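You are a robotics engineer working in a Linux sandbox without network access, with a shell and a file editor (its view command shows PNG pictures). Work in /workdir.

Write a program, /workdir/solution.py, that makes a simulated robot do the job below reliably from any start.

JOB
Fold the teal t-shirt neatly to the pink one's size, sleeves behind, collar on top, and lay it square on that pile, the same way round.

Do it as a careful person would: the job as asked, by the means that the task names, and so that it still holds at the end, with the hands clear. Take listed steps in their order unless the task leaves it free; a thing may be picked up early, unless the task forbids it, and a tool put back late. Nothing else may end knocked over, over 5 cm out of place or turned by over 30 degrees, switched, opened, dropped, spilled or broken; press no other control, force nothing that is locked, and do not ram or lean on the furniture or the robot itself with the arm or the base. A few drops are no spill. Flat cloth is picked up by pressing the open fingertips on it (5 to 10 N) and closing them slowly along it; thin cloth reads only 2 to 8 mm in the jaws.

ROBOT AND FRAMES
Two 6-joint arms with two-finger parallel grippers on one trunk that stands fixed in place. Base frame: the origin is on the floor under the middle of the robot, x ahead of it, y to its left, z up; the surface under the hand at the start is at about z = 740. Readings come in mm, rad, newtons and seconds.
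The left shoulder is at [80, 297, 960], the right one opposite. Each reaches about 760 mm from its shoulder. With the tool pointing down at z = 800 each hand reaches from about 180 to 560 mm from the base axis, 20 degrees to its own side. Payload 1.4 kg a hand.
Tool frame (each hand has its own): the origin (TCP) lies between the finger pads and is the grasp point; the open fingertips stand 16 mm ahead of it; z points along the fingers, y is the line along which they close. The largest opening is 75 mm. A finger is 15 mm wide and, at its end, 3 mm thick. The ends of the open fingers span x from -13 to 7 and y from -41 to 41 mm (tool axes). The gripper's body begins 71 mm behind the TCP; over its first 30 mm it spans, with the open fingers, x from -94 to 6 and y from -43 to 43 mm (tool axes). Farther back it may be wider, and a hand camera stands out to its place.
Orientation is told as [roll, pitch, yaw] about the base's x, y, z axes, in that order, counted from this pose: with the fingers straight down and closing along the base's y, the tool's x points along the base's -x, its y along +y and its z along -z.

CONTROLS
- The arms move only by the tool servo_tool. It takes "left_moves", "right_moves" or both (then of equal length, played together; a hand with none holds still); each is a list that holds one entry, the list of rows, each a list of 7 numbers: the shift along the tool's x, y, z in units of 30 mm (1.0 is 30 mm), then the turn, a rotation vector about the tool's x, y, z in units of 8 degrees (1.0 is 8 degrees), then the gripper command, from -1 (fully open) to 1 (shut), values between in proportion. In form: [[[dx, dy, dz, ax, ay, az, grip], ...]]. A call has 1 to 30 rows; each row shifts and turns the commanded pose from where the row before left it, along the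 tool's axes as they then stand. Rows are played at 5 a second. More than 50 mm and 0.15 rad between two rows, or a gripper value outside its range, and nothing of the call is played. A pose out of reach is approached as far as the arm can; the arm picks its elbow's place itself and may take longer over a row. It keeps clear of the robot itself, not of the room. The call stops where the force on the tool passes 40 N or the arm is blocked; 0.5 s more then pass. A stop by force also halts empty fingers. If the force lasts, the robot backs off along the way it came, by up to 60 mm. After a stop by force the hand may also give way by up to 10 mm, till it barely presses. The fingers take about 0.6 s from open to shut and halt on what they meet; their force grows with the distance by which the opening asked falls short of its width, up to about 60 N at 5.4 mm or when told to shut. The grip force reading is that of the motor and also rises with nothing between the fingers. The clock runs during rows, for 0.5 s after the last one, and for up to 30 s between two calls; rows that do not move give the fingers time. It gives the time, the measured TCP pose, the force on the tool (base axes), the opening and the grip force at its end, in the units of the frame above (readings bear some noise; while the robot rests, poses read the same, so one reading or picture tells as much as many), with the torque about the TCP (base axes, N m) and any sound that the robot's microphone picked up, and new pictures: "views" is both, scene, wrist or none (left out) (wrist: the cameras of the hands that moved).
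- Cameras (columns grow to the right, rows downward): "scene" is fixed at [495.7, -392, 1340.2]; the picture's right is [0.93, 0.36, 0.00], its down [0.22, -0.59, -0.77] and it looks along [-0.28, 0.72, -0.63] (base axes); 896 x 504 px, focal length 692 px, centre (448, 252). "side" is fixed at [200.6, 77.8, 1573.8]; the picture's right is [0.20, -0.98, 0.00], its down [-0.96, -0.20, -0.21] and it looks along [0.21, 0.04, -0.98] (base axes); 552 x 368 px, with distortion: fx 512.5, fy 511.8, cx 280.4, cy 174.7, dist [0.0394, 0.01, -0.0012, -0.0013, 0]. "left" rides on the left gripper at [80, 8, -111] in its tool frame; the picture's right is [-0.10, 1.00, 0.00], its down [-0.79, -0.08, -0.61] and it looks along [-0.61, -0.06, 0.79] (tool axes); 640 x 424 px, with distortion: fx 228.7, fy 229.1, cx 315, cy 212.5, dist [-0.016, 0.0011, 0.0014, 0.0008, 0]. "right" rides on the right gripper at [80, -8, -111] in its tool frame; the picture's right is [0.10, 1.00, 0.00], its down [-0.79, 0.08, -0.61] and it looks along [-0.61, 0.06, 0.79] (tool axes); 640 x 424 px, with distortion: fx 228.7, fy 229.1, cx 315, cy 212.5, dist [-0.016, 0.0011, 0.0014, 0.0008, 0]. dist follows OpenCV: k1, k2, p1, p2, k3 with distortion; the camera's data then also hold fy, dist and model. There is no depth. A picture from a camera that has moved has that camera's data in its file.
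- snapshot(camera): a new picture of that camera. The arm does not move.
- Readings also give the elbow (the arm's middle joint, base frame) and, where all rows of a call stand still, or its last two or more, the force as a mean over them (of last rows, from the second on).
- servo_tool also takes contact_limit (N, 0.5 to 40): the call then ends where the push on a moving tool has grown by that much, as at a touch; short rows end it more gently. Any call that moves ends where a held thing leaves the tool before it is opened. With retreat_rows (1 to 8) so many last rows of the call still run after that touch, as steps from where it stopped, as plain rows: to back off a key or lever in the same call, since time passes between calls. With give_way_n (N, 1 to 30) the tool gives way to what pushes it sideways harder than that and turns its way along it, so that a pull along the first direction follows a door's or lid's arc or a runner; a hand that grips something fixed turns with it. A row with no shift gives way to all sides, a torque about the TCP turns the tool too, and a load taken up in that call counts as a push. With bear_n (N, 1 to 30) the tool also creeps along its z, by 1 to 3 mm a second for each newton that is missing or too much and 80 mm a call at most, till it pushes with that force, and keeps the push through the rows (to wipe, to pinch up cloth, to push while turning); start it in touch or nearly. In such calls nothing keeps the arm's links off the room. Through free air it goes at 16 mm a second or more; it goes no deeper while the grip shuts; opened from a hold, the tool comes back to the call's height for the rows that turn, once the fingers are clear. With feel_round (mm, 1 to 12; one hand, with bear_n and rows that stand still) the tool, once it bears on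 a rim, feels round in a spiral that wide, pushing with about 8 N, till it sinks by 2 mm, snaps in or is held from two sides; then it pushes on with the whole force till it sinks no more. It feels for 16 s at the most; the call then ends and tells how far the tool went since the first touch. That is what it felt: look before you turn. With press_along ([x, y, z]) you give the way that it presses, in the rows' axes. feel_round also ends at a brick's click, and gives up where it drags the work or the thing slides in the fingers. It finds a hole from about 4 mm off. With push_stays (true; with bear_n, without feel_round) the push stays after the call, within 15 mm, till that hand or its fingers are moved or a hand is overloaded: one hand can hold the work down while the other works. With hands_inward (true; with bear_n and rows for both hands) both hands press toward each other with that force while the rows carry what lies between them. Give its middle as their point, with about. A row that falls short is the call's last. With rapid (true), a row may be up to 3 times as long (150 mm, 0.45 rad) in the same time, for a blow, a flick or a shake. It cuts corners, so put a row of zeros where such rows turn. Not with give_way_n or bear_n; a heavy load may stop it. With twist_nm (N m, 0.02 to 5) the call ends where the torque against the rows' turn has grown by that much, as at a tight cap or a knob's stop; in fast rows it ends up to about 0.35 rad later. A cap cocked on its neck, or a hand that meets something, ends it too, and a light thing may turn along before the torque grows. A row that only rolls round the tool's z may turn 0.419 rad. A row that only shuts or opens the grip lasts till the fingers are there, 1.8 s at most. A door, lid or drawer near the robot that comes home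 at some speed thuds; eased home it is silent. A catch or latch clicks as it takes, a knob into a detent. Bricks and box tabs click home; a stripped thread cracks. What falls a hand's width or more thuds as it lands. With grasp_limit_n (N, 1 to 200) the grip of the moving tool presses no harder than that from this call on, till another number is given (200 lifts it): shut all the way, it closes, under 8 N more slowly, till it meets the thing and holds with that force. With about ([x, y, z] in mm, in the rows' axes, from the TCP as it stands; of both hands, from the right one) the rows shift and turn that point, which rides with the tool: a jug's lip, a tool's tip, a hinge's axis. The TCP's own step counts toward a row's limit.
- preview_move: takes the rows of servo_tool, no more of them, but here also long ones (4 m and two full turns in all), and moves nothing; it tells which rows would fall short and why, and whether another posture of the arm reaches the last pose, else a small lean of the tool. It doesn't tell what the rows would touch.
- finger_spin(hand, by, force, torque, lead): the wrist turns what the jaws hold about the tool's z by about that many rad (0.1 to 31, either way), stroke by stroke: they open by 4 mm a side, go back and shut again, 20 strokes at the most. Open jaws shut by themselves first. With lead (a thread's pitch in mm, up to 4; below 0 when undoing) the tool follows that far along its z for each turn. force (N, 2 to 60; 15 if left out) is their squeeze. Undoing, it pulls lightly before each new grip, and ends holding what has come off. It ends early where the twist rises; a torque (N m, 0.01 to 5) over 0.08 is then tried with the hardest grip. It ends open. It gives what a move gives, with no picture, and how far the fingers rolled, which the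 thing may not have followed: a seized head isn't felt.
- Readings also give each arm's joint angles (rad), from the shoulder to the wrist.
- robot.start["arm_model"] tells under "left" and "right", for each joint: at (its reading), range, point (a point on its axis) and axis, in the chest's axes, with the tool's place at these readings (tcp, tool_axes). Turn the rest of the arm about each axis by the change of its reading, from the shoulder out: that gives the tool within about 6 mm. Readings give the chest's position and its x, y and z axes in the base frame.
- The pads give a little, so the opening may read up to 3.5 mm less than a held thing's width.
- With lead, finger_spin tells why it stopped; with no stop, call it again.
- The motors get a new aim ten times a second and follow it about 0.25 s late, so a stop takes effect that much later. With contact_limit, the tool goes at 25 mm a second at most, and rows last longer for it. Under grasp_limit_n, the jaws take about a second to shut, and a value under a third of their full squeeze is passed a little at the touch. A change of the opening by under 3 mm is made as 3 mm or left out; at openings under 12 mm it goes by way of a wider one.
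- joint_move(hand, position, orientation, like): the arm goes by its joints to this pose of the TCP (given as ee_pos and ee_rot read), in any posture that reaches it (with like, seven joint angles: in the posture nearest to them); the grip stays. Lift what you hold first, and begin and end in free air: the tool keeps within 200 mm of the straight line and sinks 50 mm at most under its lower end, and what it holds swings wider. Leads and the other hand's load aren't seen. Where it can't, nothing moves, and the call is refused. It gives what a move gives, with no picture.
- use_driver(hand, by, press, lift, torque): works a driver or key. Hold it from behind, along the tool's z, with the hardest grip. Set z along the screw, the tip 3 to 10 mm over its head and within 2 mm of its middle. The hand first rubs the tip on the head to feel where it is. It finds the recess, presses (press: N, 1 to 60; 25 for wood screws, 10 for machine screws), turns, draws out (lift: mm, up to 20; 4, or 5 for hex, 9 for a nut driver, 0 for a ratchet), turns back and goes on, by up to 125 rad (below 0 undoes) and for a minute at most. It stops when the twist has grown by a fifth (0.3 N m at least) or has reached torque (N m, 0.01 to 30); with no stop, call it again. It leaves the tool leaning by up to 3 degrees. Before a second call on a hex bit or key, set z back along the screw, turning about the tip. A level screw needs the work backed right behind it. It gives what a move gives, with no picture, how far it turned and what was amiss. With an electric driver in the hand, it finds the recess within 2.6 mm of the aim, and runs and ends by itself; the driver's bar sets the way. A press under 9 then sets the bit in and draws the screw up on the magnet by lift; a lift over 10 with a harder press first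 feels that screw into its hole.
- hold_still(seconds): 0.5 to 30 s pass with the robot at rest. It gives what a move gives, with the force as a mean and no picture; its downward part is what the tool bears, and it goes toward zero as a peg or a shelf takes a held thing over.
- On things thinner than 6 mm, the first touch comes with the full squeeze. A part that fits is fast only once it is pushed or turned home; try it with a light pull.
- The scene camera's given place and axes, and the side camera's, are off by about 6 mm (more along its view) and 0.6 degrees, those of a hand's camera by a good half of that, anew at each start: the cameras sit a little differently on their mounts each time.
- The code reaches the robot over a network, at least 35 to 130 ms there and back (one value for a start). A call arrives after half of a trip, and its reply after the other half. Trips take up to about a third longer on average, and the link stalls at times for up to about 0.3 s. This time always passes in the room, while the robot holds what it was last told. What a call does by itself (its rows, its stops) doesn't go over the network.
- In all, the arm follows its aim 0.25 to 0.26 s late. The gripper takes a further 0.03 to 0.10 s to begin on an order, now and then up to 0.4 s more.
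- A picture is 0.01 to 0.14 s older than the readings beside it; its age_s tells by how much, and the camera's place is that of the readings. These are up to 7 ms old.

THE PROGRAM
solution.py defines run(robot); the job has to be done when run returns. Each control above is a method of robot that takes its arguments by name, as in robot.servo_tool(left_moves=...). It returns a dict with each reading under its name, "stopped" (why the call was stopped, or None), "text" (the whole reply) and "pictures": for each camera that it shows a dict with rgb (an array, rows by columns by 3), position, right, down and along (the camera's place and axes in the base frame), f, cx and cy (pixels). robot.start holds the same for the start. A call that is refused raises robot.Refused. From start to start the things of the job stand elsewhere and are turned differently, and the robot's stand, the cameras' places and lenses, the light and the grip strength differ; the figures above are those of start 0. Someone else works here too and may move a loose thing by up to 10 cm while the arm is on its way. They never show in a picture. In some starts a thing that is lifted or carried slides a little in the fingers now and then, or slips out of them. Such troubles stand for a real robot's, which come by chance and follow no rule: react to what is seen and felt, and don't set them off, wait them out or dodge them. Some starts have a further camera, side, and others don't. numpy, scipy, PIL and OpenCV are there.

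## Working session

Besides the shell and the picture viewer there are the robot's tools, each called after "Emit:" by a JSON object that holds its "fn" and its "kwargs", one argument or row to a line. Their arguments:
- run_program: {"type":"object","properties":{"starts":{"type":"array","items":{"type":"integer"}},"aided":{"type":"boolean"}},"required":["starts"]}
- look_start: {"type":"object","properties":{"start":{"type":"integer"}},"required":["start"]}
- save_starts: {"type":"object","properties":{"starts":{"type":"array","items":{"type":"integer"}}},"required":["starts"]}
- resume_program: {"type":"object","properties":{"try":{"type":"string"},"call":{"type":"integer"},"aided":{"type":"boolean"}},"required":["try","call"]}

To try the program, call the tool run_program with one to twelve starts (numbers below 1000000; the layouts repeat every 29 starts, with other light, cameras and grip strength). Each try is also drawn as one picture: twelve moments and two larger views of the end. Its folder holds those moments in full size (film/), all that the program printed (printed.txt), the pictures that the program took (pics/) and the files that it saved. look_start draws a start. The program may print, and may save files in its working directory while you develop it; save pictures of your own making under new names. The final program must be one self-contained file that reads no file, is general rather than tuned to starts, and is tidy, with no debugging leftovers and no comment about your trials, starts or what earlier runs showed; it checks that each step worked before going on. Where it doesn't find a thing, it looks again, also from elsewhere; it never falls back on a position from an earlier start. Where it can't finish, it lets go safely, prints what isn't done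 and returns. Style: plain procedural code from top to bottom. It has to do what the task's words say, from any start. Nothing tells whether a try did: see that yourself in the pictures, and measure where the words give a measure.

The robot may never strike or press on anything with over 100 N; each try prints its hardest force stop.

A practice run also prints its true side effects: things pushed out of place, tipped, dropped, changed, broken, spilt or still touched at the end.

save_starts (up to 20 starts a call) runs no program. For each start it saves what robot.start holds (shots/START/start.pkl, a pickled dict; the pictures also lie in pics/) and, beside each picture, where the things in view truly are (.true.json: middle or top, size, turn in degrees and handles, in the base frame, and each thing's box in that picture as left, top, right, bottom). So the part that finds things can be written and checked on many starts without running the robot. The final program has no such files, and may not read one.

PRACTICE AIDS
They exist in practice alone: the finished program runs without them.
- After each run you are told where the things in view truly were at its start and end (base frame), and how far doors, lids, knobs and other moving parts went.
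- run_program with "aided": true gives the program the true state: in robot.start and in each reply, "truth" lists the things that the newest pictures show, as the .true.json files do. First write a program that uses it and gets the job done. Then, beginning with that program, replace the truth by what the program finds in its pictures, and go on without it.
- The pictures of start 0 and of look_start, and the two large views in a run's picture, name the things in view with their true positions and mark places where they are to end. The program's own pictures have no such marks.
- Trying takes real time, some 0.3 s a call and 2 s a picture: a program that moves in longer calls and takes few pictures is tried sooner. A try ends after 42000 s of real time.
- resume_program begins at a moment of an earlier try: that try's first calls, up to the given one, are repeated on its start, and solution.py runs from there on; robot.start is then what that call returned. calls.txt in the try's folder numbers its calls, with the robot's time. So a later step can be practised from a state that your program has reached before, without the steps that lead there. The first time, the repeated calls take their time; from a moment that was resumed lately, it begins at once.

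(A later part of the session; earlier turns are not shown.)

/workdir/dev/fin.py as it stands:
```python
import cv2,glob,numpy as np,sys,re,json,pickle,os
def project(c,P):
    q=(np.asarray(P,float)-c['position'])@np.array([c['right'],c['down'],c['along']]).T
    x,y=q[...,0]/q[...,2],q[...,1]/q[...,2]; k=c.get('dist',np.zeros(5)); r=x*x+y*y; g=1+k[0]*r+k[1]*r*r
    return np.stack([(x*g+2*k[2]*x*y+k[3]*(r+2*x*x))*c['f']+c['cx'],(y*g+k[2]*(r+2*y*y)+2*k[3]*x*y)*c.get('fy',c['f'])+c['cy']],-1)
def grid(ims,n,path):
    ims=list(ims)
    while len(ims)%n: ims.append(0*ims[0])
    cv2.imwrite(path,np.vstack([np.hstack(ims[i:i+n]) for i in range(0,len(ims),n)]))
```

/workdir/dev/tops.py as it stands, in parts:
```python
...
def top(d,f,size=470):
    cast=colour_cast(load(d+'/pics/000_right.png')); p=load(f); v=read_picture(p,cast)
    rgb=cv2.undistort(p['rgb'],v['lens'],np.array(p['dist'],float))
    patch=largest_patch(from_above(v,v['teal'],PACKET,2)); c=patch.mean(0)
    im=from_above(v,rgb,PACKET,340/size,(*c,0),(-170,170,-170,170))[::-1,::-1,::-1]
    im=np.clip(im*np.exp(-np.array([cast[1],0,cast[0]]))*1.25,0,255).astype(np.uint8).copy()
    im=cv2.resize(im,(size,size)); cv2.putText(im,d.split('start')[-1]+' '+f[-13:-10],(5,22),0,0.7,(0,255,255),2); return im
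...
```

Emit:
{"fn": "run_program", "kwargs": {
  "starts": [313,314,315,316,317,318,319,320,321,322,324,326]
}}

```text
start 313: the program ran to its end; ended at 182 s after 102 calls; force stops 0; side effects: none; picture: runs/050_start313/film.png
truly, at the start (base frame, mm): teal t-shirt middle [473.0, 119.0, 742.0], its own corners (two of the hem, then the upper outer ends) [[213.0, 301.0, 742.0], [214.0, -64.0, 743.0], [600.0, -155.0, 743.0], [599.0, 393.0, 743.0]], the middle of its top edge [697.0, 119.0, 742.0], 100% lying open; folded pink t-shirt middle [420.0, -300.0, 771.0], turned -87.0 degrees; folded grey t-shirt middle [418.0, -294.0, 750.0], turned -89.0 degrees
truly, at the end (base frame, mm): teal t-shirt middle [404.0, -302.0, 793.0], its own corners (two of the hem, then the upper outer ends) [[525.0, -231.0, 783.0], [515.0, -303.0, 783.0], [375.0, -257.0, 782.0], [452.0, -298.0, 782.0]], the middle of its top edge [518.0, -308.0, 800.0], 28% lying open; folded pink t-shirt middle [420.0, -299.0, 771.0], turned -87.0 degrees; folded grey t-shirt middle [418.0, -294.0, 750.0], turned -89.0 degrees
truly, parts that move: white card box right front ear turns from 90 (shut) to 0 (open) degrees: 0 at the start, 0 to 0 on the way, 0 at the end; white card box inner wall turns from 90 (shut) to 0 (open) degrees: 0 at the start, 0 to 0 on the way, 0 at the end; white card box wall top turns from 90 (shut) to 0 (open) degrees: 0 at the start, 0 to 0 on the way, 0 at the end; white card box front wall turns from 90 (shut) to 0 (open) degrees: -0 at the start, -0 to -0 on the way, -0 at the end; white card box right side turns from 90 (shut) to 0 (open) degrees: 0 at the start, 0 to 0 on the way, 0 at the end; white card box left front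 ear turns from 90 (shut) to 0 (open) degrees: 0 at the start, 0 to 0 on the way, 0 at the end; white card box left side turns from 90 (shut) to 0 (open) degrees: 0 at the start, 0 to 0 on the way, 0 at the end; white card box left back ear turns from 90 (shut) to 0 (open) degrees: 0 at the start, 0 to 0 on the way, 0 at the end
Its far, left, near and right edges lie -6, 1, 13 and 2 mm beyond those of the pink shirt.
Its far, left, near and right edges lie -6, 5, 11 and 2 mm beyond those of the pink shirt.
Done: the teal t-shirt lies folded on the pile.

start 314: the program ran to its end; ended at 187 s after 102 calls; force stops 0; side effects: none; picture: runs/050_start314/film.png
truly, at the start (base frame, mm): teal t-shirt middle [435.0, 121.0, 742.0], its own corners (two of the hem, then the upper outer ends) [[174.0, 302.0, 742.0], [177.0, -63.0, 743.0], [564.0, -153.0, 743.0], [560.0, 396.0, 743.0]], the middle of its top edge [659.0, 122.0, 742.0], 100% lying open; folded pink t-shirt middle [334.0, -294.0, 771.0], turned -95.0 degrees; folded grey t-shirt middle [332.0, -295.0, 750.0], turned -97.0 degrees
truly, at the end (base frame, mm): teal t-shirt middle [326.0, -287.0, 793.0], its own corners (two of the hem, then the upper outer ends) [[446.0, -238.0, 783.0], [450.0, -338.0, 782.0], [335.0, -250.0, 782.0], [374.0, -291.0, 786.0]], the middle of its top edge [435.0, -292.0, 788.0], 30% lying open; folded pink t-shirt middle [334.0, -294.0, 771.0], turned -95.0 degrees; folded grey t-shirt middle [332.0, -295.0, 750.0], turned -97.0 degrees
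truly, parts that move: white card box inner wall turns from 90 (shut) to 0 (open) degrees: 0 at the start, 0 to 0 on the way, 0 at the end; white card box wall top turns from 90 (shut) to 0 (open) degrees: 0 at the start, 0 to 0 on the way, 0 at the end; white card box right front ear turns from 90 (shut) to 0 (open) degrees: 0 at the start, 0 to 0 on the way, 0 at the end; white card box front wall turns from 90 (shut) to 0 (open) degrees: -0 at the start, -0 to -0 on the way, -0 at the end; white card box left front ear turns from 90 (shut) to 0 (open) degrees: 0 at the start, 0 to 0 on the way, 0 at the end; white card box right side turns from 90 (shut) to 0 (open) degrees: 0 at the start, 0 to 0 on the way, 0 at the end; white card box left side turns from 90 (shut) to 0 (open) degrees: 0 at the start, 0 to 0 on the way, 0 at the end; white card box back wall turns from 90 (shut) to 0 (open) degrees: -0 at the start, -0 to -0 on the way, -0 at the end
Its far, left, near and right edges lie 4, 13, 1 and -3 mm beyond those of the pink shirt.
Its far, left, near and right edges lie 2, 20, 3 and 0 mm beyond those of the pink shirt.
Done: the teal t-shirt lies folded on the pile.

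start 315: the program ran to its end; ended at 178 s after 102 calls; force stops 0; side effects: none; picture: runs/050_start315/film.png
truly, at the start (base frame, mm): teal t-shirt middle [524.0, 132.0, 742.0], its own corners (two of the hem, then the upper outer ends) [[276.0, 331.0, 742.0], [253.0, -33.0, 743.0], [633.0, -149.0, 743.0], [668.0, 398.0, 743.0]], the middle of its top edge [748.0, 118.0, 742.0], 100% lying open; folded pink t-shirt middle [442.0, -330.0, 771.0], turned -97.0 degrees; folded grey t-shirt middle [440.0, -333.0, 750.0], turned -100.0 degrees
truly, at the end (base frame, mm): teal t-shirt middle [429.0, -327.0, 792.0], its own corners (two of the hem, then the upper outer ends) [[553.0, -284.0, 783.0], [540.0, -358.0, 783.0], [451.0, -271.0, 782.0], [468.0, -338.0, 787.0]], the middle of its top edge [545.0, -355.0, 793.0], 29% lying open; folded pink t-shirt middle [442.0, -330.0, 771.0], turned -97.0 degrees; folded grey t-shirt middle [440.0, -333.0, 750.0], turned -100.0 degrees
truly, parts that move: white card box inner wall turns from 90 (shut) to 0 (open) degrees: 0 at the start, 0 to 0 on the way, 0 at the end; white card box wall top turns from 90 (shut) to 0 (open) degrees: 0 at the start, 0 to 0 on the way, 0 at the end; white card box front wall turns from 90 (shut) to 0 (open) degrees: -0 at the start, -0 to -0 on the way, -0 at the end; white card box left front ear turns from 90 (shut) to 0 (open) degrees: 0 at the start, 0 to 0 on the way, 0 at the end; white card box left side turns from 90 (shut) to 0 (open) degrees: 0 at the start, 0 to 0 on the way, 0 at the end; white card box left back ear turns from 90 (shut) to 0 (open) degrees: 0 at the start, 0 to 0 on the way, 0 at the end; white card box back wall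 turns from 90 (shut) to 0 (open) degrees: -0 at the start, -0 to -0 on the way, -0 at the end; white card box right front ear turns from 90 (shut) to 0 (open) degrees: 0 at the start, 0 to 0 on the way, 0 at the end
Its far, left, near and right edges lie 1, 0, 9 and -1 mm beyond those of the pink shirt.
Its far, left, near and right edges lie 1, 7, 7 and 0 mm beyond those of the pink shirt.
Done: the teal t-shirt lies folded on the pile.

start 316: the simulator could not run this start; take another

start 317: the program ran to its end; ended at 188 s after 102 calls; force stops 0; side effects: none; picture: runs/050_start317/film.png
truly, at the start (base frame, mm): teal t-shirt middle [545.0, 167.0, 742.0], its own corners (two of the hem, then the upper outer ends) [[285.0, 349.0, 742.0], [285.0, -15.0, 743.0], [672.0, -108.0, 742.0], [672.0, 441.0, 743.0]], the middle of its top edge [769.0, 167.0, 742.0], 100% lying open; folded pink t-shirt middle [463.0, -305.0, 771.0], turned -89.0 degrees; folded grey t-shirt middle [460.0, -301.0, 750.0], turned -92.0 degrees
truly, at the end (base frame, mm): teal t-shirt middle [449.0, -302.0, 794.0], its own corners (two of the hem, then the upper outer ends) [[570.0, -230.0, 783.0], [556.0, -321.0, 783.0], [470.0, -261.0, 782.0], [483.0, -297.0, 787.0]], the middle of its top edge [570.0, -295.0, 787.0], 28% lying open; folded pink t-shirt middle [463.0, -305.0, 771.0], turned -89.0 degrees; folded grey t-shirt middle [460.0, -301.0, 750.0], turned -92.0 degrees
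truly, parts that move: white card box inner wall turns from 90 (shut) to 0 (open) degrees: 0 at the start, 0 to 0 on the way, 0 at the end; white card box right front ear turns from 90 (shut) to 0 (open) degrees: 0 at the start, 0 to 0 on the way, 0 at the end; white card box wall top turns from 90 (shut) to 0 (open) degrees: 0 at the start, 0 to 0 on the way, 0 at the end; white card box right side turns from 90 (shut) to 0 (open) degrees: 0 at the start, 0 to 0 on the way, 0 at the end; white card box front wall turns from 90 (shut) to 0 (open) degrees: -0 at the start, -0 to -0 on the way, -0 at the end; white card box right back ear turns from 90 (shut) to 0 (open) degrees: 0 at the start, 0 to 0 on the way, 0 at the end; white card box left front ear turns from 90 (shut) to 0 (open) degrees: 0 at the start, 0 to 0 on the way, 0 at the end; white card box back wall turns from 90 (shut) to 0 (open) degrees: -0 at the start, -0 to -0 on the way, -0 at the end
Its far, left, near and right edges lie 4, 10, 9 and -9 mm beyond those of the pink shirt.
Its far, left, near and right edges lie 4, 13, 8 and -5 mm beyond those of the pink shirt.
Done: the teal t-shirt lies folded on the pile.

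start 318: the program ran to its end; ended at 191 s after 104 calls; force stops 0; side effects: none; picture: runs/050_start318/film.png
truly, at the start (base frame, mm): teal t-shirt middle [492.0, 179.0, 742.0], its own corners (two of the hem, then the upper outer ends) [[234.0, 363.0, 742.0], [231.0, -1.0, 743.0], [616.0, -97.0, 743.0], [621.0, 452.0, 743.0]], the middle of its top edge [716.0, 177.0, 742.0], 100% lying open; folded pink t-shirt middle [460.0, -272.0, 771.0], turned -91.0 degrees; folded grey t-shirt middle [457.0, -270.0, 750.0], turned -93.0 degrees
truly, at the end (base frame, mm): teal t-shirt middle [453.0, -264.0, 793.0], its own corners (two of the hem, then the upper outer ends) [[564.0, -185.0, 783.0], [562.0, -270.0, 783.0], [481.0, -211.0, 782.0], [492.0, -281.0, 796.0]], the middle of its top edge [567.0, -260.0, 791.0], 28% lying open; folded pink t-shirt middle [460.0, -272.0, 771.0], turned -91.0 degrees; folded grey t-shirt middle [457.0, -270.0, 750.0], turned -93.0 degrees; white card box inner wall middle [363.0, -438.0, 741.0], turned to 0.0 degrees (shut 90.0, open 0.0)
truly, parts that move: white card box inner wall turns from 90 (shut) to 0 (open) degrees: 0 at the start, 0 to 0 on the way, 0 at the end; white card box right front ear turns from 90 (shut) to 0 (open) degrees: 0 at the start, 0 to 0 on the way, 0 at the end; white card box wall top turns from 90 (shut) to 0 (open) degrees: 0 at the start, 0 to 0 on the way, 0 at the end; white card box front wall turns from 90 (shut) to 0 (open) degrees: -0 at the start, -0 to -0 on the way, -0 at the end; white card box right side turns from 90 (shut) to 0 (open) degrees: 0 at the start, 0 to 0 on the way, 0 at the end; white card box left front ear turns from 90 (shut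) to 0 (open) degrees: 0 at the start, 0 to 0 on the way, 0 at the end; white card box left side turns from 90 (shut) to 0 (open) degrees: 0 at the start, 0 to 0 on the way, 0 at the end; white card box back wall turns from 90 (shut) to 0 (open) degrees: -0 at the start, -0 to -0 on the way, -0 at the end
Its far, left, near and right edges lie 13, 1, -3 and -4 mm beyond those of the pink shirt.
Its far, left, near and right edges lie 15, 8, 0 and -4 mm beyond those of the pink shirt.
Done: the teal t-shirt lies folded on the pile.

start 319: the program ran to its end; ended at 180 s after 102 calls; force stops 0; side effects: none; picture: runs/050_start319/film.png
truly, at the start (base frame, mm): teal t-shirt middle [489.0, 122.0, 742.0], its own corners (two of the hem, then the upper outer ends) [[226.0, 299.0, 742.0], [233.0, -66.0, 743.0], [621.0, -150.0, 743.0], [610.0, 399.0, 743.0]], the middle of its top edge [713.0, 127.0, 742.0], 100% lying open; folded pink t-shirt middle [334.0, -323.0, 771.0], turned -90.0 degrees; folded grey t-shirt middle [331.0, -320.0, 750.0], turned -93.0 degrees
truly, at the end (base frame, mm): teal t-shirt middle [336.0, -317.0, 794.0], its own corners (two of the hem, then the upper outer ends) [[447.0, -259.0, 783.0], [444.0, -330.0, 783.0], [374.0, -262.0, 782.0], [382.0, -336.0, 790.0]], the middle of its top edge [453.0, -312.0, 793.0], 28% lying open; folded pink t-shirt middle [334.0, -323.0, 771.0], turned -90.0 degrees; folded grey t-shirt middle [331.0, -320.0, 750.0], turned -93.0 degrees
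truly, parts that move: white card box inner wall turns from 90 (shut) to 0 (open) degrees: 0 at the start, 0 to 0 on the way, 0 at the end; white card box wall top turns from 90 (shut) to 0 (open) degrees: 0 at the start, 0 to 0 on the way, 0 at the end; white card box right front ear turns from 90 (shut) to 0 (open) degrees: 0 at the start, 0 to 0 on the way, 0 at the end; white card box front wall turns from 90 (shut) to 0 (open) degrees: -0 at the start, -0 to -0 on the way, -0 at the end; white card box left front ear turns from 90 (shut) to 0 (open) degrees: 0 at the start, 0 to 0 on the way, 0 at the end; white card box right side turns from 90 (shut) to 0 (open) degrees: 0 at the start, 0 to 0 on the way, 0 at the end; white card box left side turns from 90 (shut) to 0 (open) degrees: 0 at the start, 0 to 0 on the way, 0 at the end; white card box right back ear turns from 90 (shut) to 0 (open) degrees: 0 at the start, 0 to 0 on the way, 0 at the end
Its far, left, near and right edges lie 13, 7, 0 and -19 mm beyond those of the pink shirt.
Its far, left, near and right edges lie 15, 5, -2 and -12 mm beyond those of the pink shirt.
Done: the teal t-shirt lies folded on the pile.

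start 320: the program ran to its end; ended at 175 s after 102 calls; force stops 0; side effects: none; picture: runs/050_start320/film.png
truly, at the start (base frame, mm): teal t-shirt middle [432.0, 127.0, 742.0], its own corners (two of the hem, then the upper outer ends) [[169.0, 304.0, 742.0], [176.0, -61.0, 743.0], [564.0, -145.0, 743.0], [553.0, 404.0, 743.0]], the middle of its top edge [656.0, 132.0, 742.0], 100% lying open; folded pink t-shirt middle [324.0, -346.0, 771.0], turned -90.0 degrees; folded grey t-shirt middle [321.0, -343.0, 750.0], turned -92.0 degrees
truly, at the end (base frame, mm): teal t-shirt middle [318.0, -342.0, 794.0], its own corners (two of the hem, then the upper outer ends) [[429.0, -281.0, 783.0], [432.0, -376.0, 783.0], [335.0, -298.0, 782.0], [348.0, -334.0, 796.0]], the middle of its top edge [429.0, -344.0, 788.0], 28% lying open; folded pink t-shirt middle [324.0, -346.0, 771.0], turned -90.0 degrees; folded grey t-shirt middle [321.0, -343.0, 750.0], turned -92.0 degrees
truly, parts that move: white card box inner wall turns from 90 (shut) to 0 (open) degrees: 0 at the start, 0 to 0 on the way, 0 at the end; white card box wall top turns from 90 (shut) to 0 (open) degrees: 0 at the start, 0 to 0 on the way, 0 at the end; white card box right front ear turns from 90 (shut) to 0 (open) degrees: 0 at the start, 0 to 0 on the way, 0 at the end; white card box front wall turns from 90 (shut) to 0 (open) degrees: -0 at the start, -0 to -0 on the way, -0 at the end; white card box left front ear turns from 90 (shut) to 0 (open) degrees: 0 at the start, 0 to 0 on the way, 0 at the end; white card box left side turns from 90 (shut) to 0 (open) degrees: 0 at the start, 0 to 0 on the way, 0 at the end; white card box back wall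 turns from 90 (shut) to 0 (open) degrees: -0 at the start, -0 to -0 on the way, -0 at the end; white card box left back ear turns from 90 (shut) to 0 (open) degrees: 0 at the start, 0 to 0 on the way, 0 at the end
Its far, left, near and right edges lie 8, 2, -4 and -4 mm beyond those of the pink shirt.
Its far, left, near and right edges lie 8, 8, -3 and -3 mm beyond those of the pink shirt.
Done: the teal t-shirt lies folded on the pile.

start 321: the program ran to its end; ended at 182 s after 102 calls; force stops 0; side effects: none; picture: runs/050_start321/film.png
truly, at the start (base frame, mm): teal t-shirt middle [475.0, 139.0, 742.0], its own corners (two of the hem, then the upper outer ends) [[227.0, 337.0, 742.0], [205.0, -27.0, 743.0], [585.0, -142.0, 743.0], [618.0, 405.0, 743.0]], the middle of its top edge [699.0, 125.0, 742.0], 100% lying open; folded pink t-shirt middle [348.0, -340.0, 771.0], turned -86.0 degrees; folded grey t-shirt middle [348.0, -334.0, 750.0], turned -88.0 degrees
truly, at the end (base frame, mm): teal t-shirt middle [346.0, -334.0, 795.0], its own corners (two of the hem, then the upper outer ends) [[452.0, -273.0, 783.0], [459.0, -359.0, 783.0], [369.0, -309.0, 782.0], [377.0, -340.0, 787.0]], the middle of its top edge [461.0, -327.0, 788.0], 28% lying open; folded pink t-shirt middle [348.0, -340.0, 771.0], turned -86.0 degrees; folded grey t-shirt middle [348.0, -334.0, 750.0], turned -88.0 degrees
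truly, parts that move: white card box inner wall turns from 90 (shut) to 0 (open) degrees: 0 at the start, 0 to 0 on the way, 0 at the end; white card box wall top turns from 90 (shut) to 0 (open) degrees: 0 at the start, 0 to 0 on the way, 0 at the end; white card box front wall turns from 90 (shut) to 0 (open) degrees: -0 at the start, -0 to -0 on the way, -0 at the end; white card box left front ear turns from 90 (shut) to 0 (open) degrees: 0 at the start, 0 to 0 on the way, 0 at the end; white card box left side turns from 90 (shut) to 0 (open) degrees: 0 at the start, 0 to 0 on the way, 0 at the end; white card box back wall turns from 90 (shut) to 0 (open) degrees: -0 at the start, -0 to -0 on the way, -0 at the end; white card box left back ear turns from 90 (shut) to 0 (open) degrees: 0 at the start, 0 to 0 on the way, 0 at the end; white card box right front ear turns from 90 (shut) to 0 (open) degrees: 0 at the start, 0 to 0 on the way, 0 at the end
Its far, left, near and right edges lie 14, 4, 0 and 0 mm beyond those of the pink shirt.
Its far, left, near and right edges lie 11, 7, 0 and 0 mm beyond those of the pink shirt.
Done: the teal t-shirt lies folded on the pile.

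start 322: the program ran to its end; ended at 178 s after 102 calls; force stops 0; side effects: none; picture: runs/050_start322/film.png
truly, at the start (base frame, mm): teal t-shirt middle [451.0, 185.0, 742.0], its own corners (two of the hem, then the upper outer ends) [[183.0, 354.0, 742.0], [201.0, -10.0, 743.0], [592.0, -82.0, 742.0], [564.0, 466.0, 743.0]], the middle of its top edge [675.0, 197.0, 742.0], 100% lying open; folded pink t-shirt middle [388.0, -301.0, 771.0], turned -100.0 degrees; folded grey t-shirt middle [386.0, -303.0, 750.0], turned -102.0 degrees
truly, at the end (base frame, mm): teal t-shirt middle [372.0, -291.0, 791.0], its own corners (two of the hem, then the upper outer ends) [[496.0, -257.0, 783.0], [489.0, -328.0, 783.0], [384.0, -247.0, 782.0], [405.0, -303.0, 786.0]], the middle of its top edge [489.0, -307.0, 793.0], 30% lying open; folded pink t-shirt middle [388.0, -301.0, 771.0], turned -100.0 degrees; folded grey t-shirt middle [386.0, -303.0, 750.0], turned -102.0 degrees; white card box inner wall middle [313.0, -438.0, 741.0], turned to 0.0 degrees (shut 90.0, open 0.0)
truly, parts that move: white card box inner wall turns from 90 (shut) to 0 (open) degrees: 0 at the start, 0 to 0 on the way, 0 at the end; white card box wall top turns from 90 (shut) to 0 (open) degrees: 0 at the start, 0 to 0 on the way, 0 at the end; white card box right front ear turns from 90 (shut) to 0 (open) degrees: 0 at the start, 0 to 0 on the way, 0 at the end; white card box front wall turns from 90 (shut) to 0 (open) degrees: -0 at the start, -0 to -0 on the way, -0 at the end; white card box left front ear turns from 90 (shut) to 0 (open) degrees: 0 at the start, 0 to 0 on the way, 0 at the end; white card box left side turns from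 90 (shut) to 0 (open) degrees: 0 at the start, 0 to 0 on the way, 0 at the end; white card box back wall turns from 90 (shut) to 0 (open) degrees: -0 at the start, -0 to -0 on the way, -0 at the end; white card box left back ear turns from 90 (shut) to 0 (open) degrees: 0 at the start, 0 to 0 on the way, 0 at the end
Its far, left, near and right edges lie 7, 5, 0 and 4 mm beyond those of the pink shirt.
Its far, left, near and right edges lie 6, 12, 6 and 4 mm beyond those of the pink shirt.
Done: the teal t-shirt lies folded on the pile.

start 324: the program ran to its end; ended at 192 s after 102 calls; force stops 0; side effects: none; picture: runs/050_start324/film.png
truly, at the start (base frame, mm): teal t-shirt middle [447.0, 95.0, 742.0], its own corners (two of the hem, then the upper outer ends) [[187.0, 277.0, 742.0], [187.0, -87.0, 743.0], [574.0, -179.0, 743.0], [574.0, 369.0, 743.0]], the middle of its top edge [671.0, 95.0, 742.0], 100% lying open; folded pink t-shirt middle [339.0, -323.0, 771.0], turned -100.0 degrees; folded grey t-shirt middle [337.0, -326.0, 750.0], turned -103.0 degrees; white card box inner wall middle [313.0, -488.0, 741.0], turned to 0.0 degrees (shut 90.0, open 0.0)
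truly, at the end (base frame, mm): teal t-shirt middle [329.0, -319.0, 794.0], its own corners (two of the hem, then the upper outer ends) [[450.0, -279.0, 783.0], [447.0, -369.0, 784.0], [362.0, -265.0, 782.0], [364.0, -317.0, 786.0]], the middle of its top edge [440.0, -349.0, 789.0], 27% lying open; folded pink t-shirt middle [339.0, -323.0, 771.0], turned -100.0 degrees; folded grey t-shirt middle [337.0, -326.0, 750.0], turned -103.0 degrees
truly, parts that move: white card box inner wall turns from 90 (shut) to 0 (open) degrees: 0 at the start, 0 to 0 on the way, 0 at the end; white card box wall top turns from 90 (shut) to 0 (open) degrees: 0 at the start, 0 to 0 on the way, 0 at the end; white card box front wall turns from 90 (shut) to 0 (open) degrees: -0 at the start, -0 to -0 on the way, -0 at the end; white card box left front ear turns from 90 (shut) to 0 (open) degrees: 0 at the start, 0 to 0 on the way, 0 at the end; white card box left side turns from 90 (shut) to 0 (open) degrees: 0 at the start, 0 to 0 on the way, 0 at the end; white card box left back ear turns from 90 (shut) to 0 (open) degrees: 0 at the start, 0 to 0 on the way, 0 at the end; white card box back wall turns from 90 (shut) to 0 (open) degrees: -0 at the start, -0 to -0 on the way, -0 at the end; white card box right front ear turns from 90 (shut) to 0 (open) degrees: 0 at the start, 0 to 0 on the way, 0 at the end
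Its far, left, near and right edges lie 2, 10, 9 and -2 mm beyond those of the pink shirt.
Its far, left, near and right edges lie 2, 8, 9 and 0 mm beyond those of the pink shirt.
Done: the teal t-shirt lies folded on the pile.

start 326: the program ran to its end; ended at 194 s after 102 calls; force stops 0; side effects: none; picture: runs/050_start326/film.png
truly, at the start (base frame, mm): teal t-shirt middle [434.0, 131.0, 742.0], its own corners (two of the hem, then the upper outer ends) [[169.0, 305.0, 742.0], [181.0, -60.0, 743.0], [570.0, -139.0, 742.0], [552.0, 410.0, 743.0]], the middle of its top edge [658.0, 138.0, 742.0], 100% lying open; folded pink t-shirt middle [391.0, -349.0, 771.0], turned -89.0 degrees; folded grey t-shirt middle [388.0, -346.0, 750.0], turned -92.0 degrees
truly, at the end (base frame, mm): teal t-shirt middle [384.0, -345.0, 793.0], its own corners (two of the hem, then the upper outer ends) [[497.0, -298.0, 783.0], [516.0, -380.0, 782.0], [412.0, -294.0, 782.0], [412.0, -353.0, 789.0]], the middle of its top edge [498.0, -348.0, 789.0], 29% lying open; folded pink t-shirt middle [391.0, -349.0, 771.0], turned -89.0 degrees; folded grey t-shirt middle [388.0, -346.0, 750.0], turned -92.0 degrees
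truly, parts that move: white card box inner wall turns from 90 (shut) to 0 (open) degrees: 0 at the start, 0 to 0 on the way, 0 at the end; white card box wall top turns from 90 (shut) to 0 (open) degrees: 0 at the start, 0 to 0 on the way, 0 at the end; white card box right front ear turns from 90 (shut) to 0 (open) degrees: 0 at the start, 0 to 0 on the way, 0 at the end; white card box front wall turns from 90 (shut) to 0 (open) degrees: -0 at the start, -0 to -0 on the way, -0 at the end; white card box left front ear turns from 90 (shut) to 0 (open) degrees: 0 at the start, 0 to 0 on the way, 0 at the end; white card box right side turns from 90 (shut) to 0 (open) degrees: 0 at the start, 0 to 0 on the way, 0 at the end; white card box left side turns from 90 (shut) to 0 (open) degrees: 0 at the start, 0 to 0 on the way, 0 at the end; white card box right back ear turns from 90 (shut) to 0 (open) degrees: 0 at the start, 0 to 0 on the way, 0 at the end
Its far, left, near and right edges lie 11, 8, 0 and -3 mm beyond those of the pink shirt.
Its far, left, near and right edges lie 11, 8, 0 and -2 mm beyond those of the pink shirt.
Done: the teal t-shirt lies folded on the pile.
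```

```bash
cd /workdir && python3 dev/tops.py 050; ls runs/050_start313 runs/050_start313/film
```

```text
runs/050_start313:
calls.txt
film
film.png
pics
printed.txt
solution.py

runs/050_start313/film:
00_0s.png
01_14s.png
02_38s.png
03_51s.png
04_60s.png
05_79s.png
06_90s.png
07_104s.png
08_114s.png
09_135s.png
10_163s.png
11_182s.png
```

View /tmp/a.png

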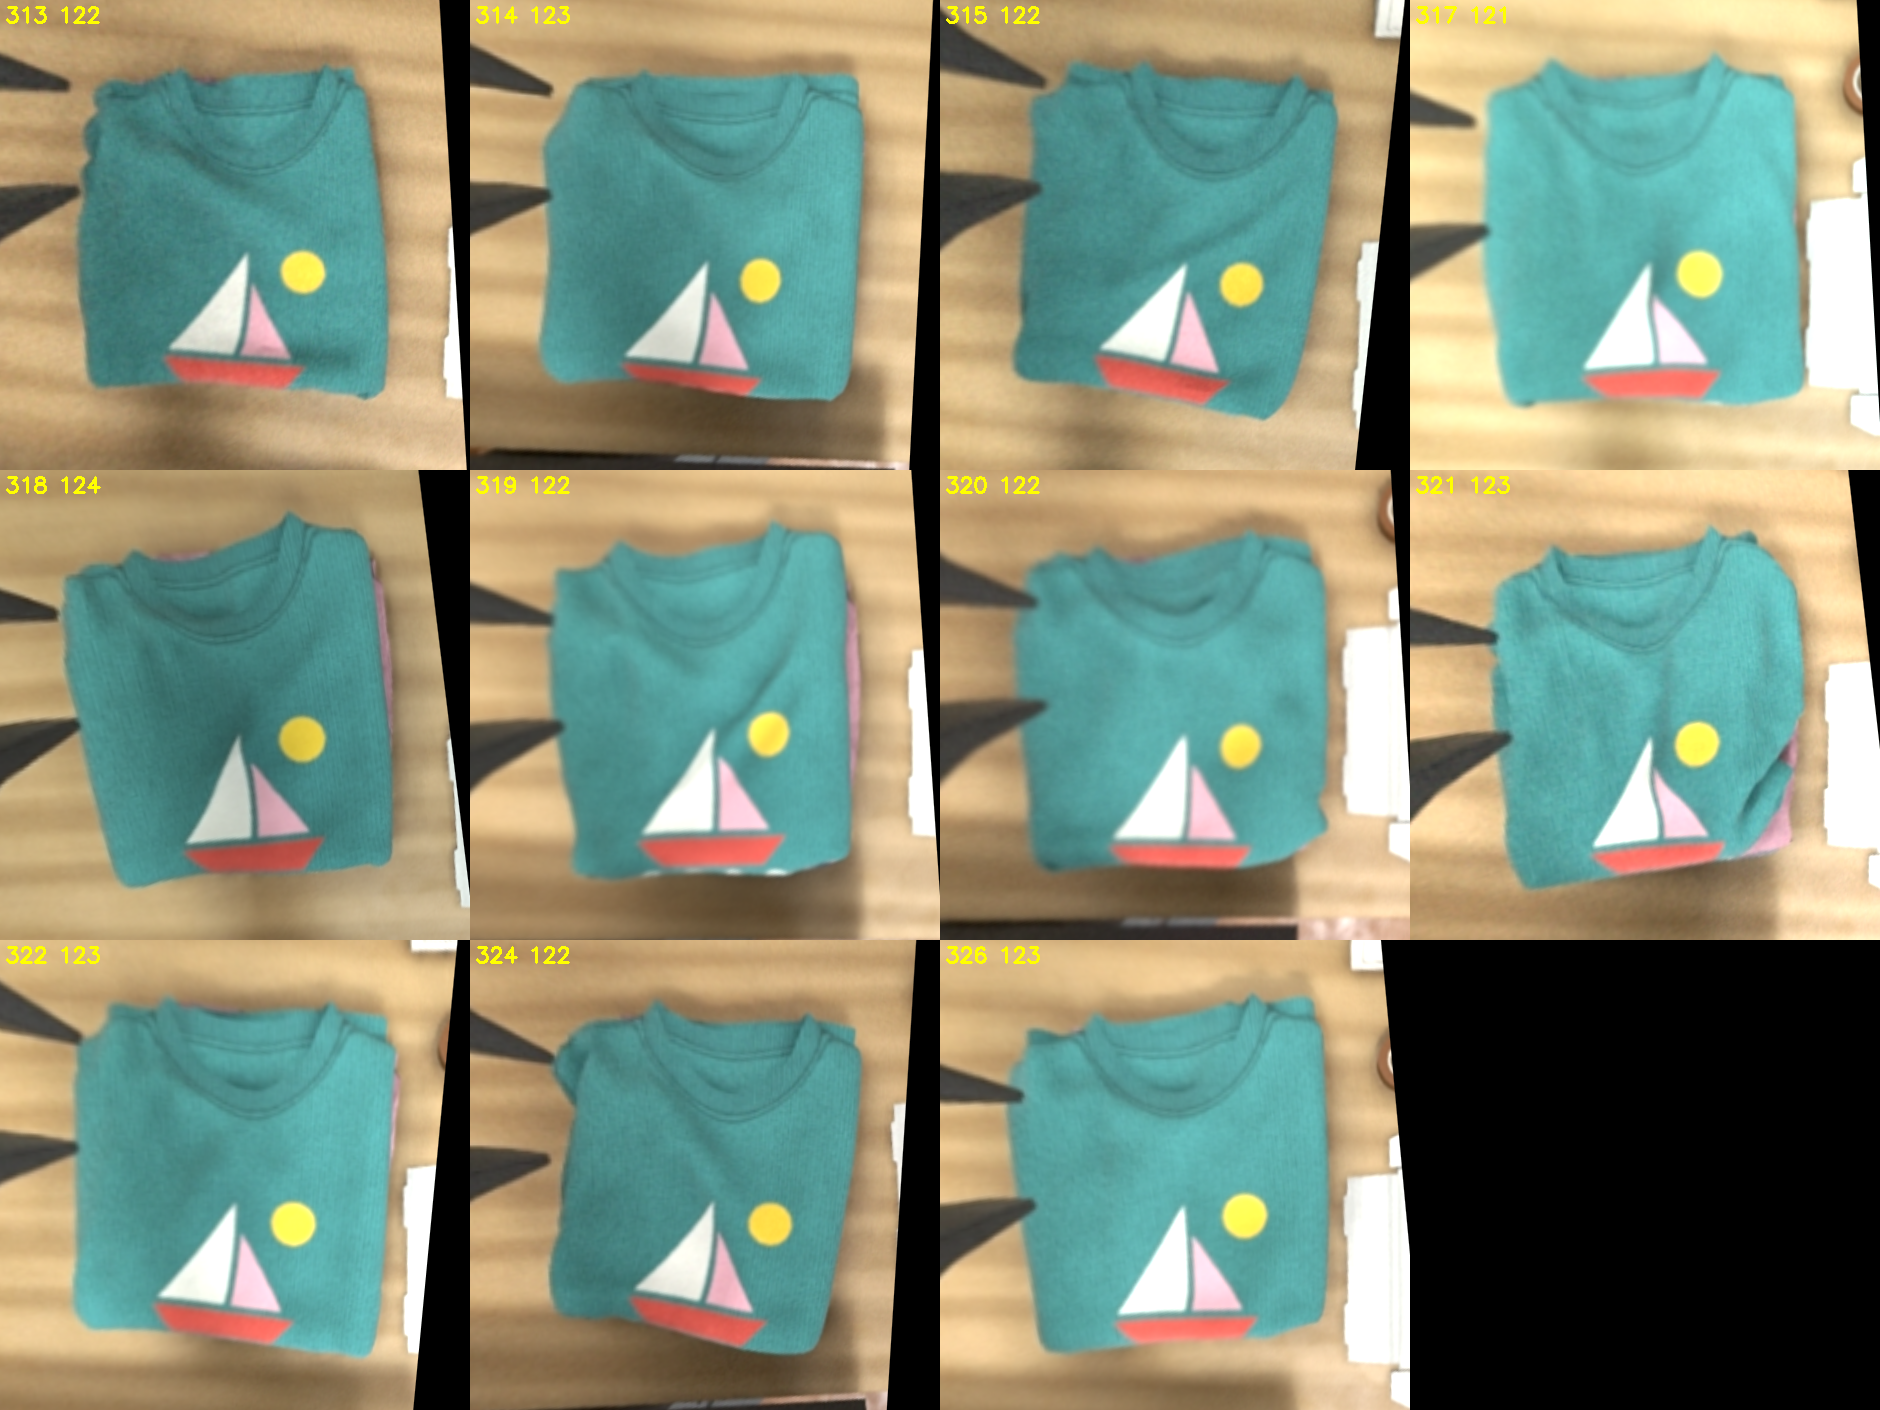

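```bash
cd /workdir && ls runs/050_start321/pics | tail -12; ls dev; cat dev/tops.py; cat dev/tv3.py; cat dev/x_dev.py
```

```text
087_scene.json
087_scene.png
096_left.json
096_left.png
106_right.json
106_right.png
108_right.json
108_right.png
121_right.json
121_right.png
123_right.json
123_right.png
base.py
clear.py
coll.py
collfit.py
collfit2.py
dry.py
dry2.py
dry3.py
dryall.sh
e1.py
e2.py
e3.py
e4.py
e5.py
feat.py
fin.py
final.sh
final_049.py
fur.py
fur2.py
fur3.py
fx.py
half.py
hang.py
hm.py
hv.py
j1.py
j3.py
j4.py
jd.pkl
kin.py
land.py
lib1.py
lv.py
m2.py
mid.py
mk.sh
mkf.sh
mkl.sh
mkm.sh
mkstate.py
mkstate2.py
mont.py
multi.py
off.py
pin.py
pinches.py
pt.py
rel.py
res.py
s1.py
sizes.py
solution_018.py
solution_035dev.py
src_010
src_011
src_012
src_013
src_014
src_016
src_017
src_017b
src_018
src_020
src_029
src_031
src_033
src_034
src_035
src_040
src_041
src_043
src_044
src_049
t1.py
t10.py
t2.py
t3.py
t4.py
t5.py
t6.py
t7.py
t8.py
t9.py
top.py
topp.py
tops.py
topv.py
trk.py
tv.py
tv2.py
tv3.py
var.py
vis.py
x_cal.py
x_cmd.py
x_dev.py
x_exp.py
x_fix.py
x_land.py
x_lib.py
x_multi.py
x_state.py
x_state2.py
x_ways.py
"""rectified final views from the non-dev build: python3 dev/fin.py BATCH"""
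import cv2,glob,numpy as np,sys,re,json
src=''.join(open('/workdir/src/'+f).read() for f in ('a_head.py','b_kin.py','c_move.py','d_see.py','e_job.py')); exec(src)
def load(f):
    p=json.load(open(f[:-4]+'.json')); p['rgb']=np.ascontiguousarray(cv2.imread(f)[...,::-1]); return p
def top(d,f,size=470):
    cast=colour_cast(load(d+'/pics/000_right.png')); p=load(f); v=read_picture(p,cast)
    rgb=cv2.undistort(p['rgb'],v['lens'],np.array(p['dist'],float))
    patch=largest_patch(from_above(v,v['teal'],PACKET,2)); c=patch.mean(0)
    im=from_above(v,rgb,PACKET,340/size,(*c,0),(-170,170,-170,170))[::-1,::-1,::-1]
    im=np.clip(im*np.exp(-np.array([cast[1],0,cast[0]]))*1.25,0,255).astype(np.uint8).copy()
    im=cv2.resize(im,(size,size)); cv2.putText(im,d.split('start')[-1]+' '+f[-13:-10],(5,22),0,0.7,(0,255,255),2); return im
if __name__=='__main__':
    ims=[top(d,sorted(glob.glob(d+'/pics/*right.png'))[-1]) for d in sorted(glob.glob('/workdir/runs/%s_start*'%sys.argv[1])) if glob.glob(d+'/pics/1*right.png') or glob.glob(d+'/pics/09*right.png')]
    while len(ims)%4: ims.append(0*ims[0])
    cv2.imwrite('/tmp/a.png',np.vstack([np.hstack(ims[i:i+4]) for i in range(0,len(ims),4)]))
"""python3 dev/tv3.py BATCH size: rectified top views of every inspection -> /tmp/a.png"""
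import sys; sys.path.insert(0,'/workdir/dev')
from multi import *
import re
size=int(sys.argv[2]); out=[]
for d in sorted([d for b in sys.argv[1].split(',') for d in glob.glob(f'/workdir/runs/{b}_start*')],key=lambda d:int(d.split('start')[-1])):
    s=int(d.split('start')[-1]); l=[l for l in open(d+'/log.txt') if '= follow_pile' in l]
    if not l: continue
    f=np.array([float(x) for x in l[-1].split('[')[1].split(']')[0].split()])
    for p in sorted(glob.glob(f'{d}/m_*_right.png')):
        if len(sys.argv)>3 and sys.argv[3] not in p.split('/')[-1]: continue
        im=crop(p,f,size,(-160,160,-160,160),795); k=size/320; cv2.rectangle(im,(int(53*k),int(39*k)),(int(267*k),int(281*k)),(255,255,255),1)
        cv2.putText(im,'%d (%d) %s'%(s,s%29,p.split('_')[-2]),(3,15),0,0.55,(0,255,255),2); out.append(im)
grid(out,1900//size,'/tmp/a.png')


# ---- dev logging (not part of the final program)
import os, time, traceback, sys, pickle
np.set_printoptions(precision=1, suppress=True, linewidth=200)
LOG = open('log.txt', 'w'); T0 = time.time(); N = [0]; RIG = []; PAT = 0
def log(*a): LOG.write(' '.join(str(x) for x in a) + '\n'); LOG.flush()
def start_number(): return int(os.environ.get('DRY') or os.getcwd().split('start')[-1])
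def stage():
    names = [f.name for f in traceback.extract_stack()]; names = names[names.index("run") + 2:] if 'run' in names else names
    return '/'.join(n for n in dict.fromkeys(names) if n not in ('stage', 'play', 'glide', 'match', 'run', 'look', 'logged', '<dictcomp>', '<listcomp>', 'servo_tool', 'do_job'))[:30]
_play, _match, _look, _run, _measure, _stirred = play, match, look, run, measure, stirred
def true_teal(r):
    for t in r.get('truth', []):
        if 'teal' in t['name']: log('   TRUE', np.array(t['own_corners']).astype(int).tolist(), t['neck'], t['top_z'], 'wall %.0f' % (time.time() - T0))
def play(rig, rows, **kw):
    RIG[:] = [rig]
    st = stage(); extra = (st in SHOW) and 'bear_n' not in kw
    _play(rig, rows, **kw, **({'views': 'both'} if extra else {})); r = rig['now']; N[0] += 1
    for h in rows:
        log('%3d %-26s t=%.1f %s' % (N[0], st, r['clock'], h[0]), fingertips(rig, h), np.degrees(r[h + '_ee_rot']).round(), 'F', np.array(r[h + '_ft_force']).round(), 'w', r[h + '_grip_width'], r[h + '_grasp_force'], r['stopped'] or '', 'wall %.0f' % (time.time() - T0))
    for l in r['text'].split('\n'):
        if 'reach' in l or 'sound' in l or 'left the' in l: log('   !!', l[:200])
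    if extra: true_teal(r)
SHOW = ()
def look(rig, camera):
    N[0] += 1; v = _look(rig, camera)
    if not os.environ.get('DRY'): pickle.dump({k: v[k] for k in ('lens', 'position', 'pivot', 'axes')}, open('view_%03d_%s.pkl' % (N[0], camera), 'wb'))
    return v
def match(view, rim, model, frame, *a):
    r = _match(view, rim, model, frame, *a)
    if 'search' in [f.name[:6] for f in traceback.extract_stack()] or 'learn' in stage(): return r
    log('    match', stage(), 'frame', r[0], 'moved', r[0] - frame, 'lean', r[1], 'met %.2f' % r[2], len(rim[0])); return r
def stirred(a, b):
    log('    stirred', [int((~grown(~(a['teal'] & b['wood'] | a['wood'] & b['teal']), k)).sum()) for k in (0, 2, 4)]); return _stirred(a, b)
def measure(patch, near):
    r = _measure(patch, near); log('    measure', stage(), r[0], 'len %.0f' % r[1], r[2].round()); return r
def logged(f):
    def logged(*a):
        r = f(*a); log('  =', f.__name__, {k: v for k, v in r.items() if k not in ('model', 'viewpoint')} if isinstance(r, dict) else r, a[0]['errors'] if f.__name__ == 'calibrate' else ''); return r
    return logged
calibrate, find_pile, search_shirt, search_print, find_halved, follow_pile, take_side = (logged(f) for f in (calibrate, find_pile, search_shirt, search_print, find_halved, follow_pile, take_side))
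_pinch = pinch
def pinch(rig, grips, *a):
    log('  grips', {h: np.array(g) for h, g in grips.items()})
    if len(grips) == 1 and list(grips)[0] in LEAST: a = (LEAST[list(grips)[0]], *a[1:])
    r = _pinch(rig, grips, *a)
    return r
LEAST = {}
_bear = bear
def bear(rig, hand, openings, k):
    _bear(rig, hand, openings, k)
    if 'take_m' not in stage() and openings[-1] and not os.environ.get('DRY'): shoot(rig, 'touch' if openings[-1] else 'shut', (hand,))
def run(robot):
    v = VAR.get(start_number(), {}); globals().update(v); log('VAR', v)
    _run(robot)
K = [0]
def shoot(rig, name, cams=(RIGHT,)):
    for cam in cams:
        if cam not in rig['cast']: continue
        r = rig['robot'].snapshot(camera=cam); p = dict(r['pictures'][cam]); K[0] += 1
        if cam in HANDS:
            tip, axes = read_pose(rig, cam); sh, turn = misreading(rig, cam, tip, axes)
            v = displaced(dict(position=np.array(p['position']) + axes @ rig['errors'][cam][9:], pivot=tip, axes=np.array([p['right'], p['down'], p['along']])), turn, sh)
            p.update(position=v['position'], right=v['axes'][0], down=v['axes'][1], along=v['axes'][2]); p['free'] = ~gripper_mask(dict(v, lens=np.array([[p['f'], 0, p['cx']], [0, p['f'], p['cy']], [0, 0, 1]]), teal=p['rgb'][..., 0]), tip + sh, turn @ axes, 22); true_teal(r)
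        cv2.imwrite('m_%02d_%s_%s.png' % (K[0], name, cam), p['rgb'][..., ::-1]); pickle.dump({k: v for k, v in p.items() if k != 'rgb'}, open('m_%02d_%s_%s.pkl' % (K[0], name, cam), 'wb'))
def at(f, u, v, z, yaw, tilt=0, roll=0): return {RIGHT: aim_at(place(f, (u, v)), PILE_TOP + z, f[2] + yaw, tilt, roll)}
def top(rig, f, name):
    glide(rig, [at(f, -10, -60, 215, 80)]); shoot(rig, name, (RIGHT, 'scene'))
def scan(rig, f, name):
    keep = rig['opening'][RIGHT]; rig['opening'][RIGHT] = 22
    for u, v in ((-30, -50), (20, -50), (20, 10), (-30, 10), (-30, 70), (20, 70)):
        glide(rig, [at(f, u, v, 130, 80)]); shoot(rig, 'n' + name)
    top(rig, f, name); rig['opening'][RIGHT] = keep
furrow = (lambda f: lambda *a: (lambda r: (log('  = furrow %.2f' % r), r)[1])(f(*a)))(furrow)
_lay_keys = lay_keys
def lay_keys(rig, frame, *a):
    r = _lay_keys(rig, frame, *a); log('  = widest_swing', within(frame, r[5][LEFT])[1].round(), [int(k[LEFT][4]) for k in r[:9]], 'draw', a[3:], 'trim', a[2]); return r
_inspect = inspect; INS = [0]; SCAN = 0
def inspect(rig, pile, *a):
    r = _inspect(rig, pile, *a); INS[0] += 1; name = 'i%d' % INS[0] if 'lay_on' in stage() else 'end'
    log('  = inspect', name, np.array(list(r[0].values())).round(2).tolist(), r[1])
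    if os.environ.get('FORCE') and name in ('i1', 'i2'): r[0]['it has a pleat'] = 2
    if not os.environ.get('DRY'): scan(rig, pile['frame'], 'end') if SCAN and name == 'end' else shoot(rig, name, (RIGHT,))
    return r
```

View /workdir/runs/050_start321/film.png

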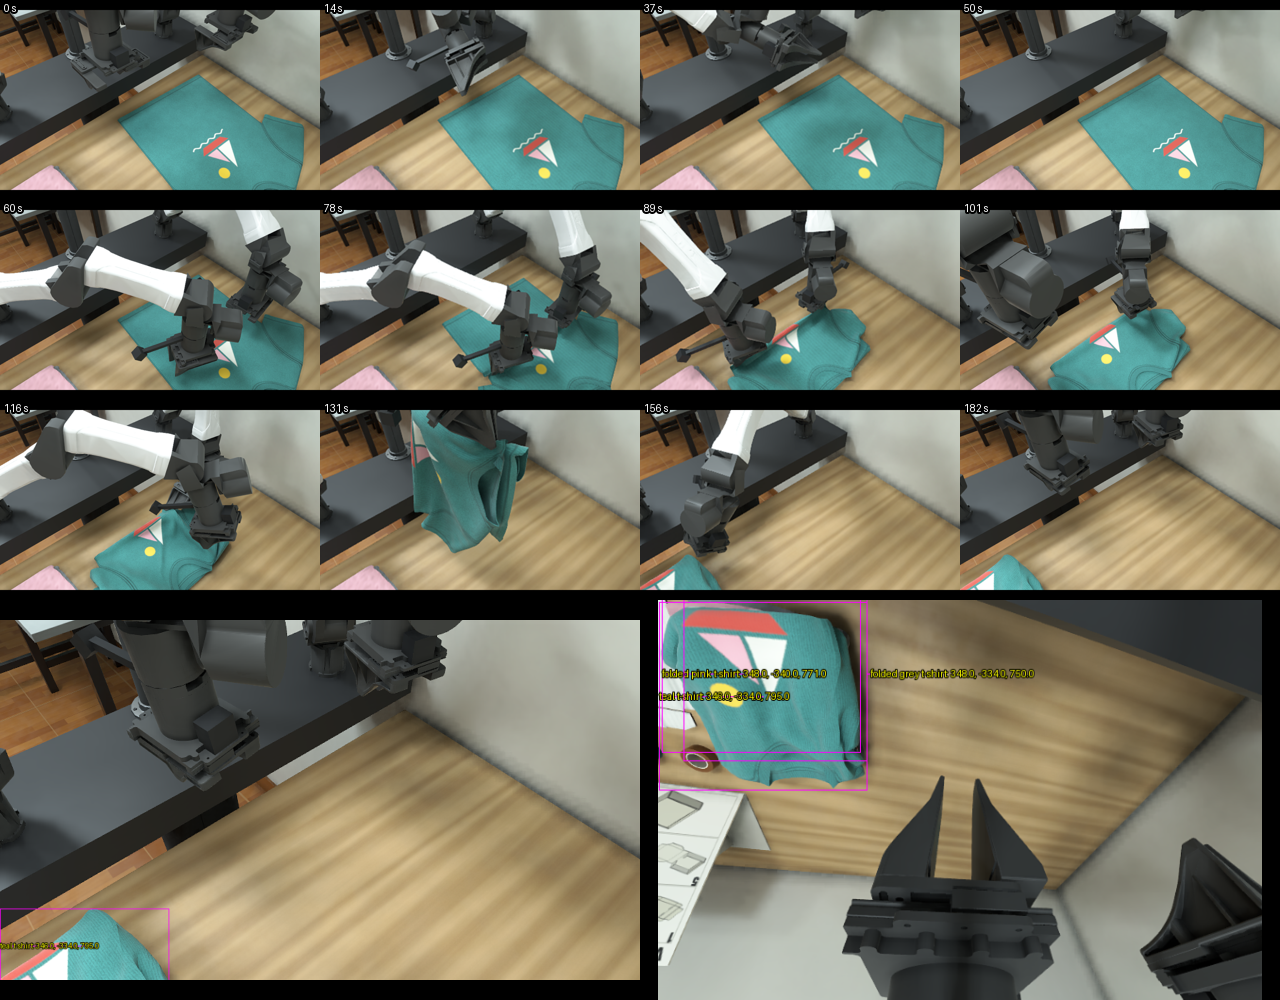

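```bash
cd /workdir && cat dev/fur3.py; cat dev/multi.py | head -40; python3 - <<'E'
import sys; sys.path.insert(0,'/workdir/dev')
from tops import *
d='/workdir/runs/050_start321'
ims=[top(d,d+'/pics/%s_right.png'%n) for n in ('106','108','121','123')]
cv2.imwrite('/tmp/a.png',np.hstack(ims))
E
ls runs | sed 's/_start.*//' | uniq -c | tail -25
```

```text
import pickle,numpy as np,cv2,sys
D=pickle.load(open('/tmp/fur.pkl','rb'))
P='238i2 119i2 119end 138i1 209i1 151i2 238i1 119i1 129i2 129end 153i2 204i1 129i1 153i1 117i1 151end 117i2 151i1 233i1 141end 251end 259i1 254i1 141i1 141i2 251i1'.split()
def new(teal,shade,k,pc,e,bl):
    cloth = cv2.morphologyEx(teal, cv2.MORPH_CLOSE, np.ones((9, 1))) > 0.99
    dips = cv2.morphologyEx(cv2.blur(np.minimum(shade, np.percentile(shade[teal > 0.99], 90)) * cloth, (bl, 1)), cv2.MORPH_BLACKHAT, np.ones((k, 1)))
    near = cv2.erode(cloth.astype(np.uint8), np.ones(e)) > 0
    return np.percentile((dips * near)[20:125, 10:80].max(0), pc)
for k in (13,17,25):
  for pc in (70,80,88):
    for e,bl in (((17,7),9),((17,5),5)):
        s={d['name']:new(d['teal'],d['shade'],k,pc,e,bl) for d in D}
        a=sorted((v,n) for n,v in s.items() if n in P)[:4]; b=sorted(((v,n) for n,v in s.items() if n not in P),reverse=True)[:5]
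        print(k,pc,bl,' '.join('%s %.2f'%(n,v) for v,n in a),'|',' '.join('%s %.2f'%(n,v) for v,n in b))
import pickle
import sys; sys.path.insert(0,'/workdir/dev')
from fin import *
def mload(p):
    c=pickle.load(open(p[:-4]+'.pkl','rb')); c={k:(np.array(v) if isinstance(v,list) else v) for k,v in c.items()}; c['rgb']=cv2.imread(p)[...,::-1]; return c
def crop(p,f,size=190,box=(-170,60,-160,70),z=800):
    c=mload(p); a=np.radians(f[2]); U,V=np.meshgrid(np.linspace(box[1],box[0],size),np.linspace(box[3],box[2],size),indexing='ij')
    X=f[0]+U*np.cos(a)-V*np.sin(a); Y=f[1]+U*np.sin(a)+V*np.cos(a)
    uv=project(c,np.stack([X,Y,np.full_like(X,z)],-1)).astype(np.float32)
    im=np.ascontiguousarray(cv2.remap(np.ascontiguousarray(c['rgb']),uv[...,0],uv[...,1],cv2.INTER_CUBIC)[:,:,::-1]); return im
if __name__=='__main__':
    names=sys.argv[3]; rows=[]; what=sys.argv[4]
    for s in sys.argv[2].split(','):
        d=f'/workdir/runs/{sys.argv[1]}_start{s}'; f=frame_of(d); row=[]
        for n in names:
            cam='side' if s in ('9','26','8') else 'scene'
            if what=='end':
                p=glob.glob(f'{d}/m_?{n}_end_{cam}.png')[0]; im=crop(p,f)
            else:
                p=glob.glob(f'{d}/m_?{n}_{what}_left.png')[0]; im=cv2.resize(cv2.imread(p)[40:400,280:640],(190,190),interpolation=cv2.INTER_AREA)
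            g=im[...,1][(im[...,2].astype(int)*1.4<im[...,1])]; im=(im*(150/max(np.percentile(g,80),1) if len(g)>100 else 1)).clip(0,255).astype(np.uint8)
            cv2.putText(im,s+' '+p.split('m_')[-1][:2],(3,13),0,0.45,(0,255,255),1); row.append(im)
        rows.append(np.hstack(row))
    cv2.imwrite('/tmp/a.png',np.vstack(rows))
      1 023
      1 024
      1 025
      1 026
      1 027
      1 028
     12 029
     10 030
     12 031
     12 032
     12 033
     12 034
     12 035
      1 036
      1 037
      1 038
      1 039
     12 040
     12 041
      1 042
     12 043
     12 047
      6 048
     12 049
     12 050
```

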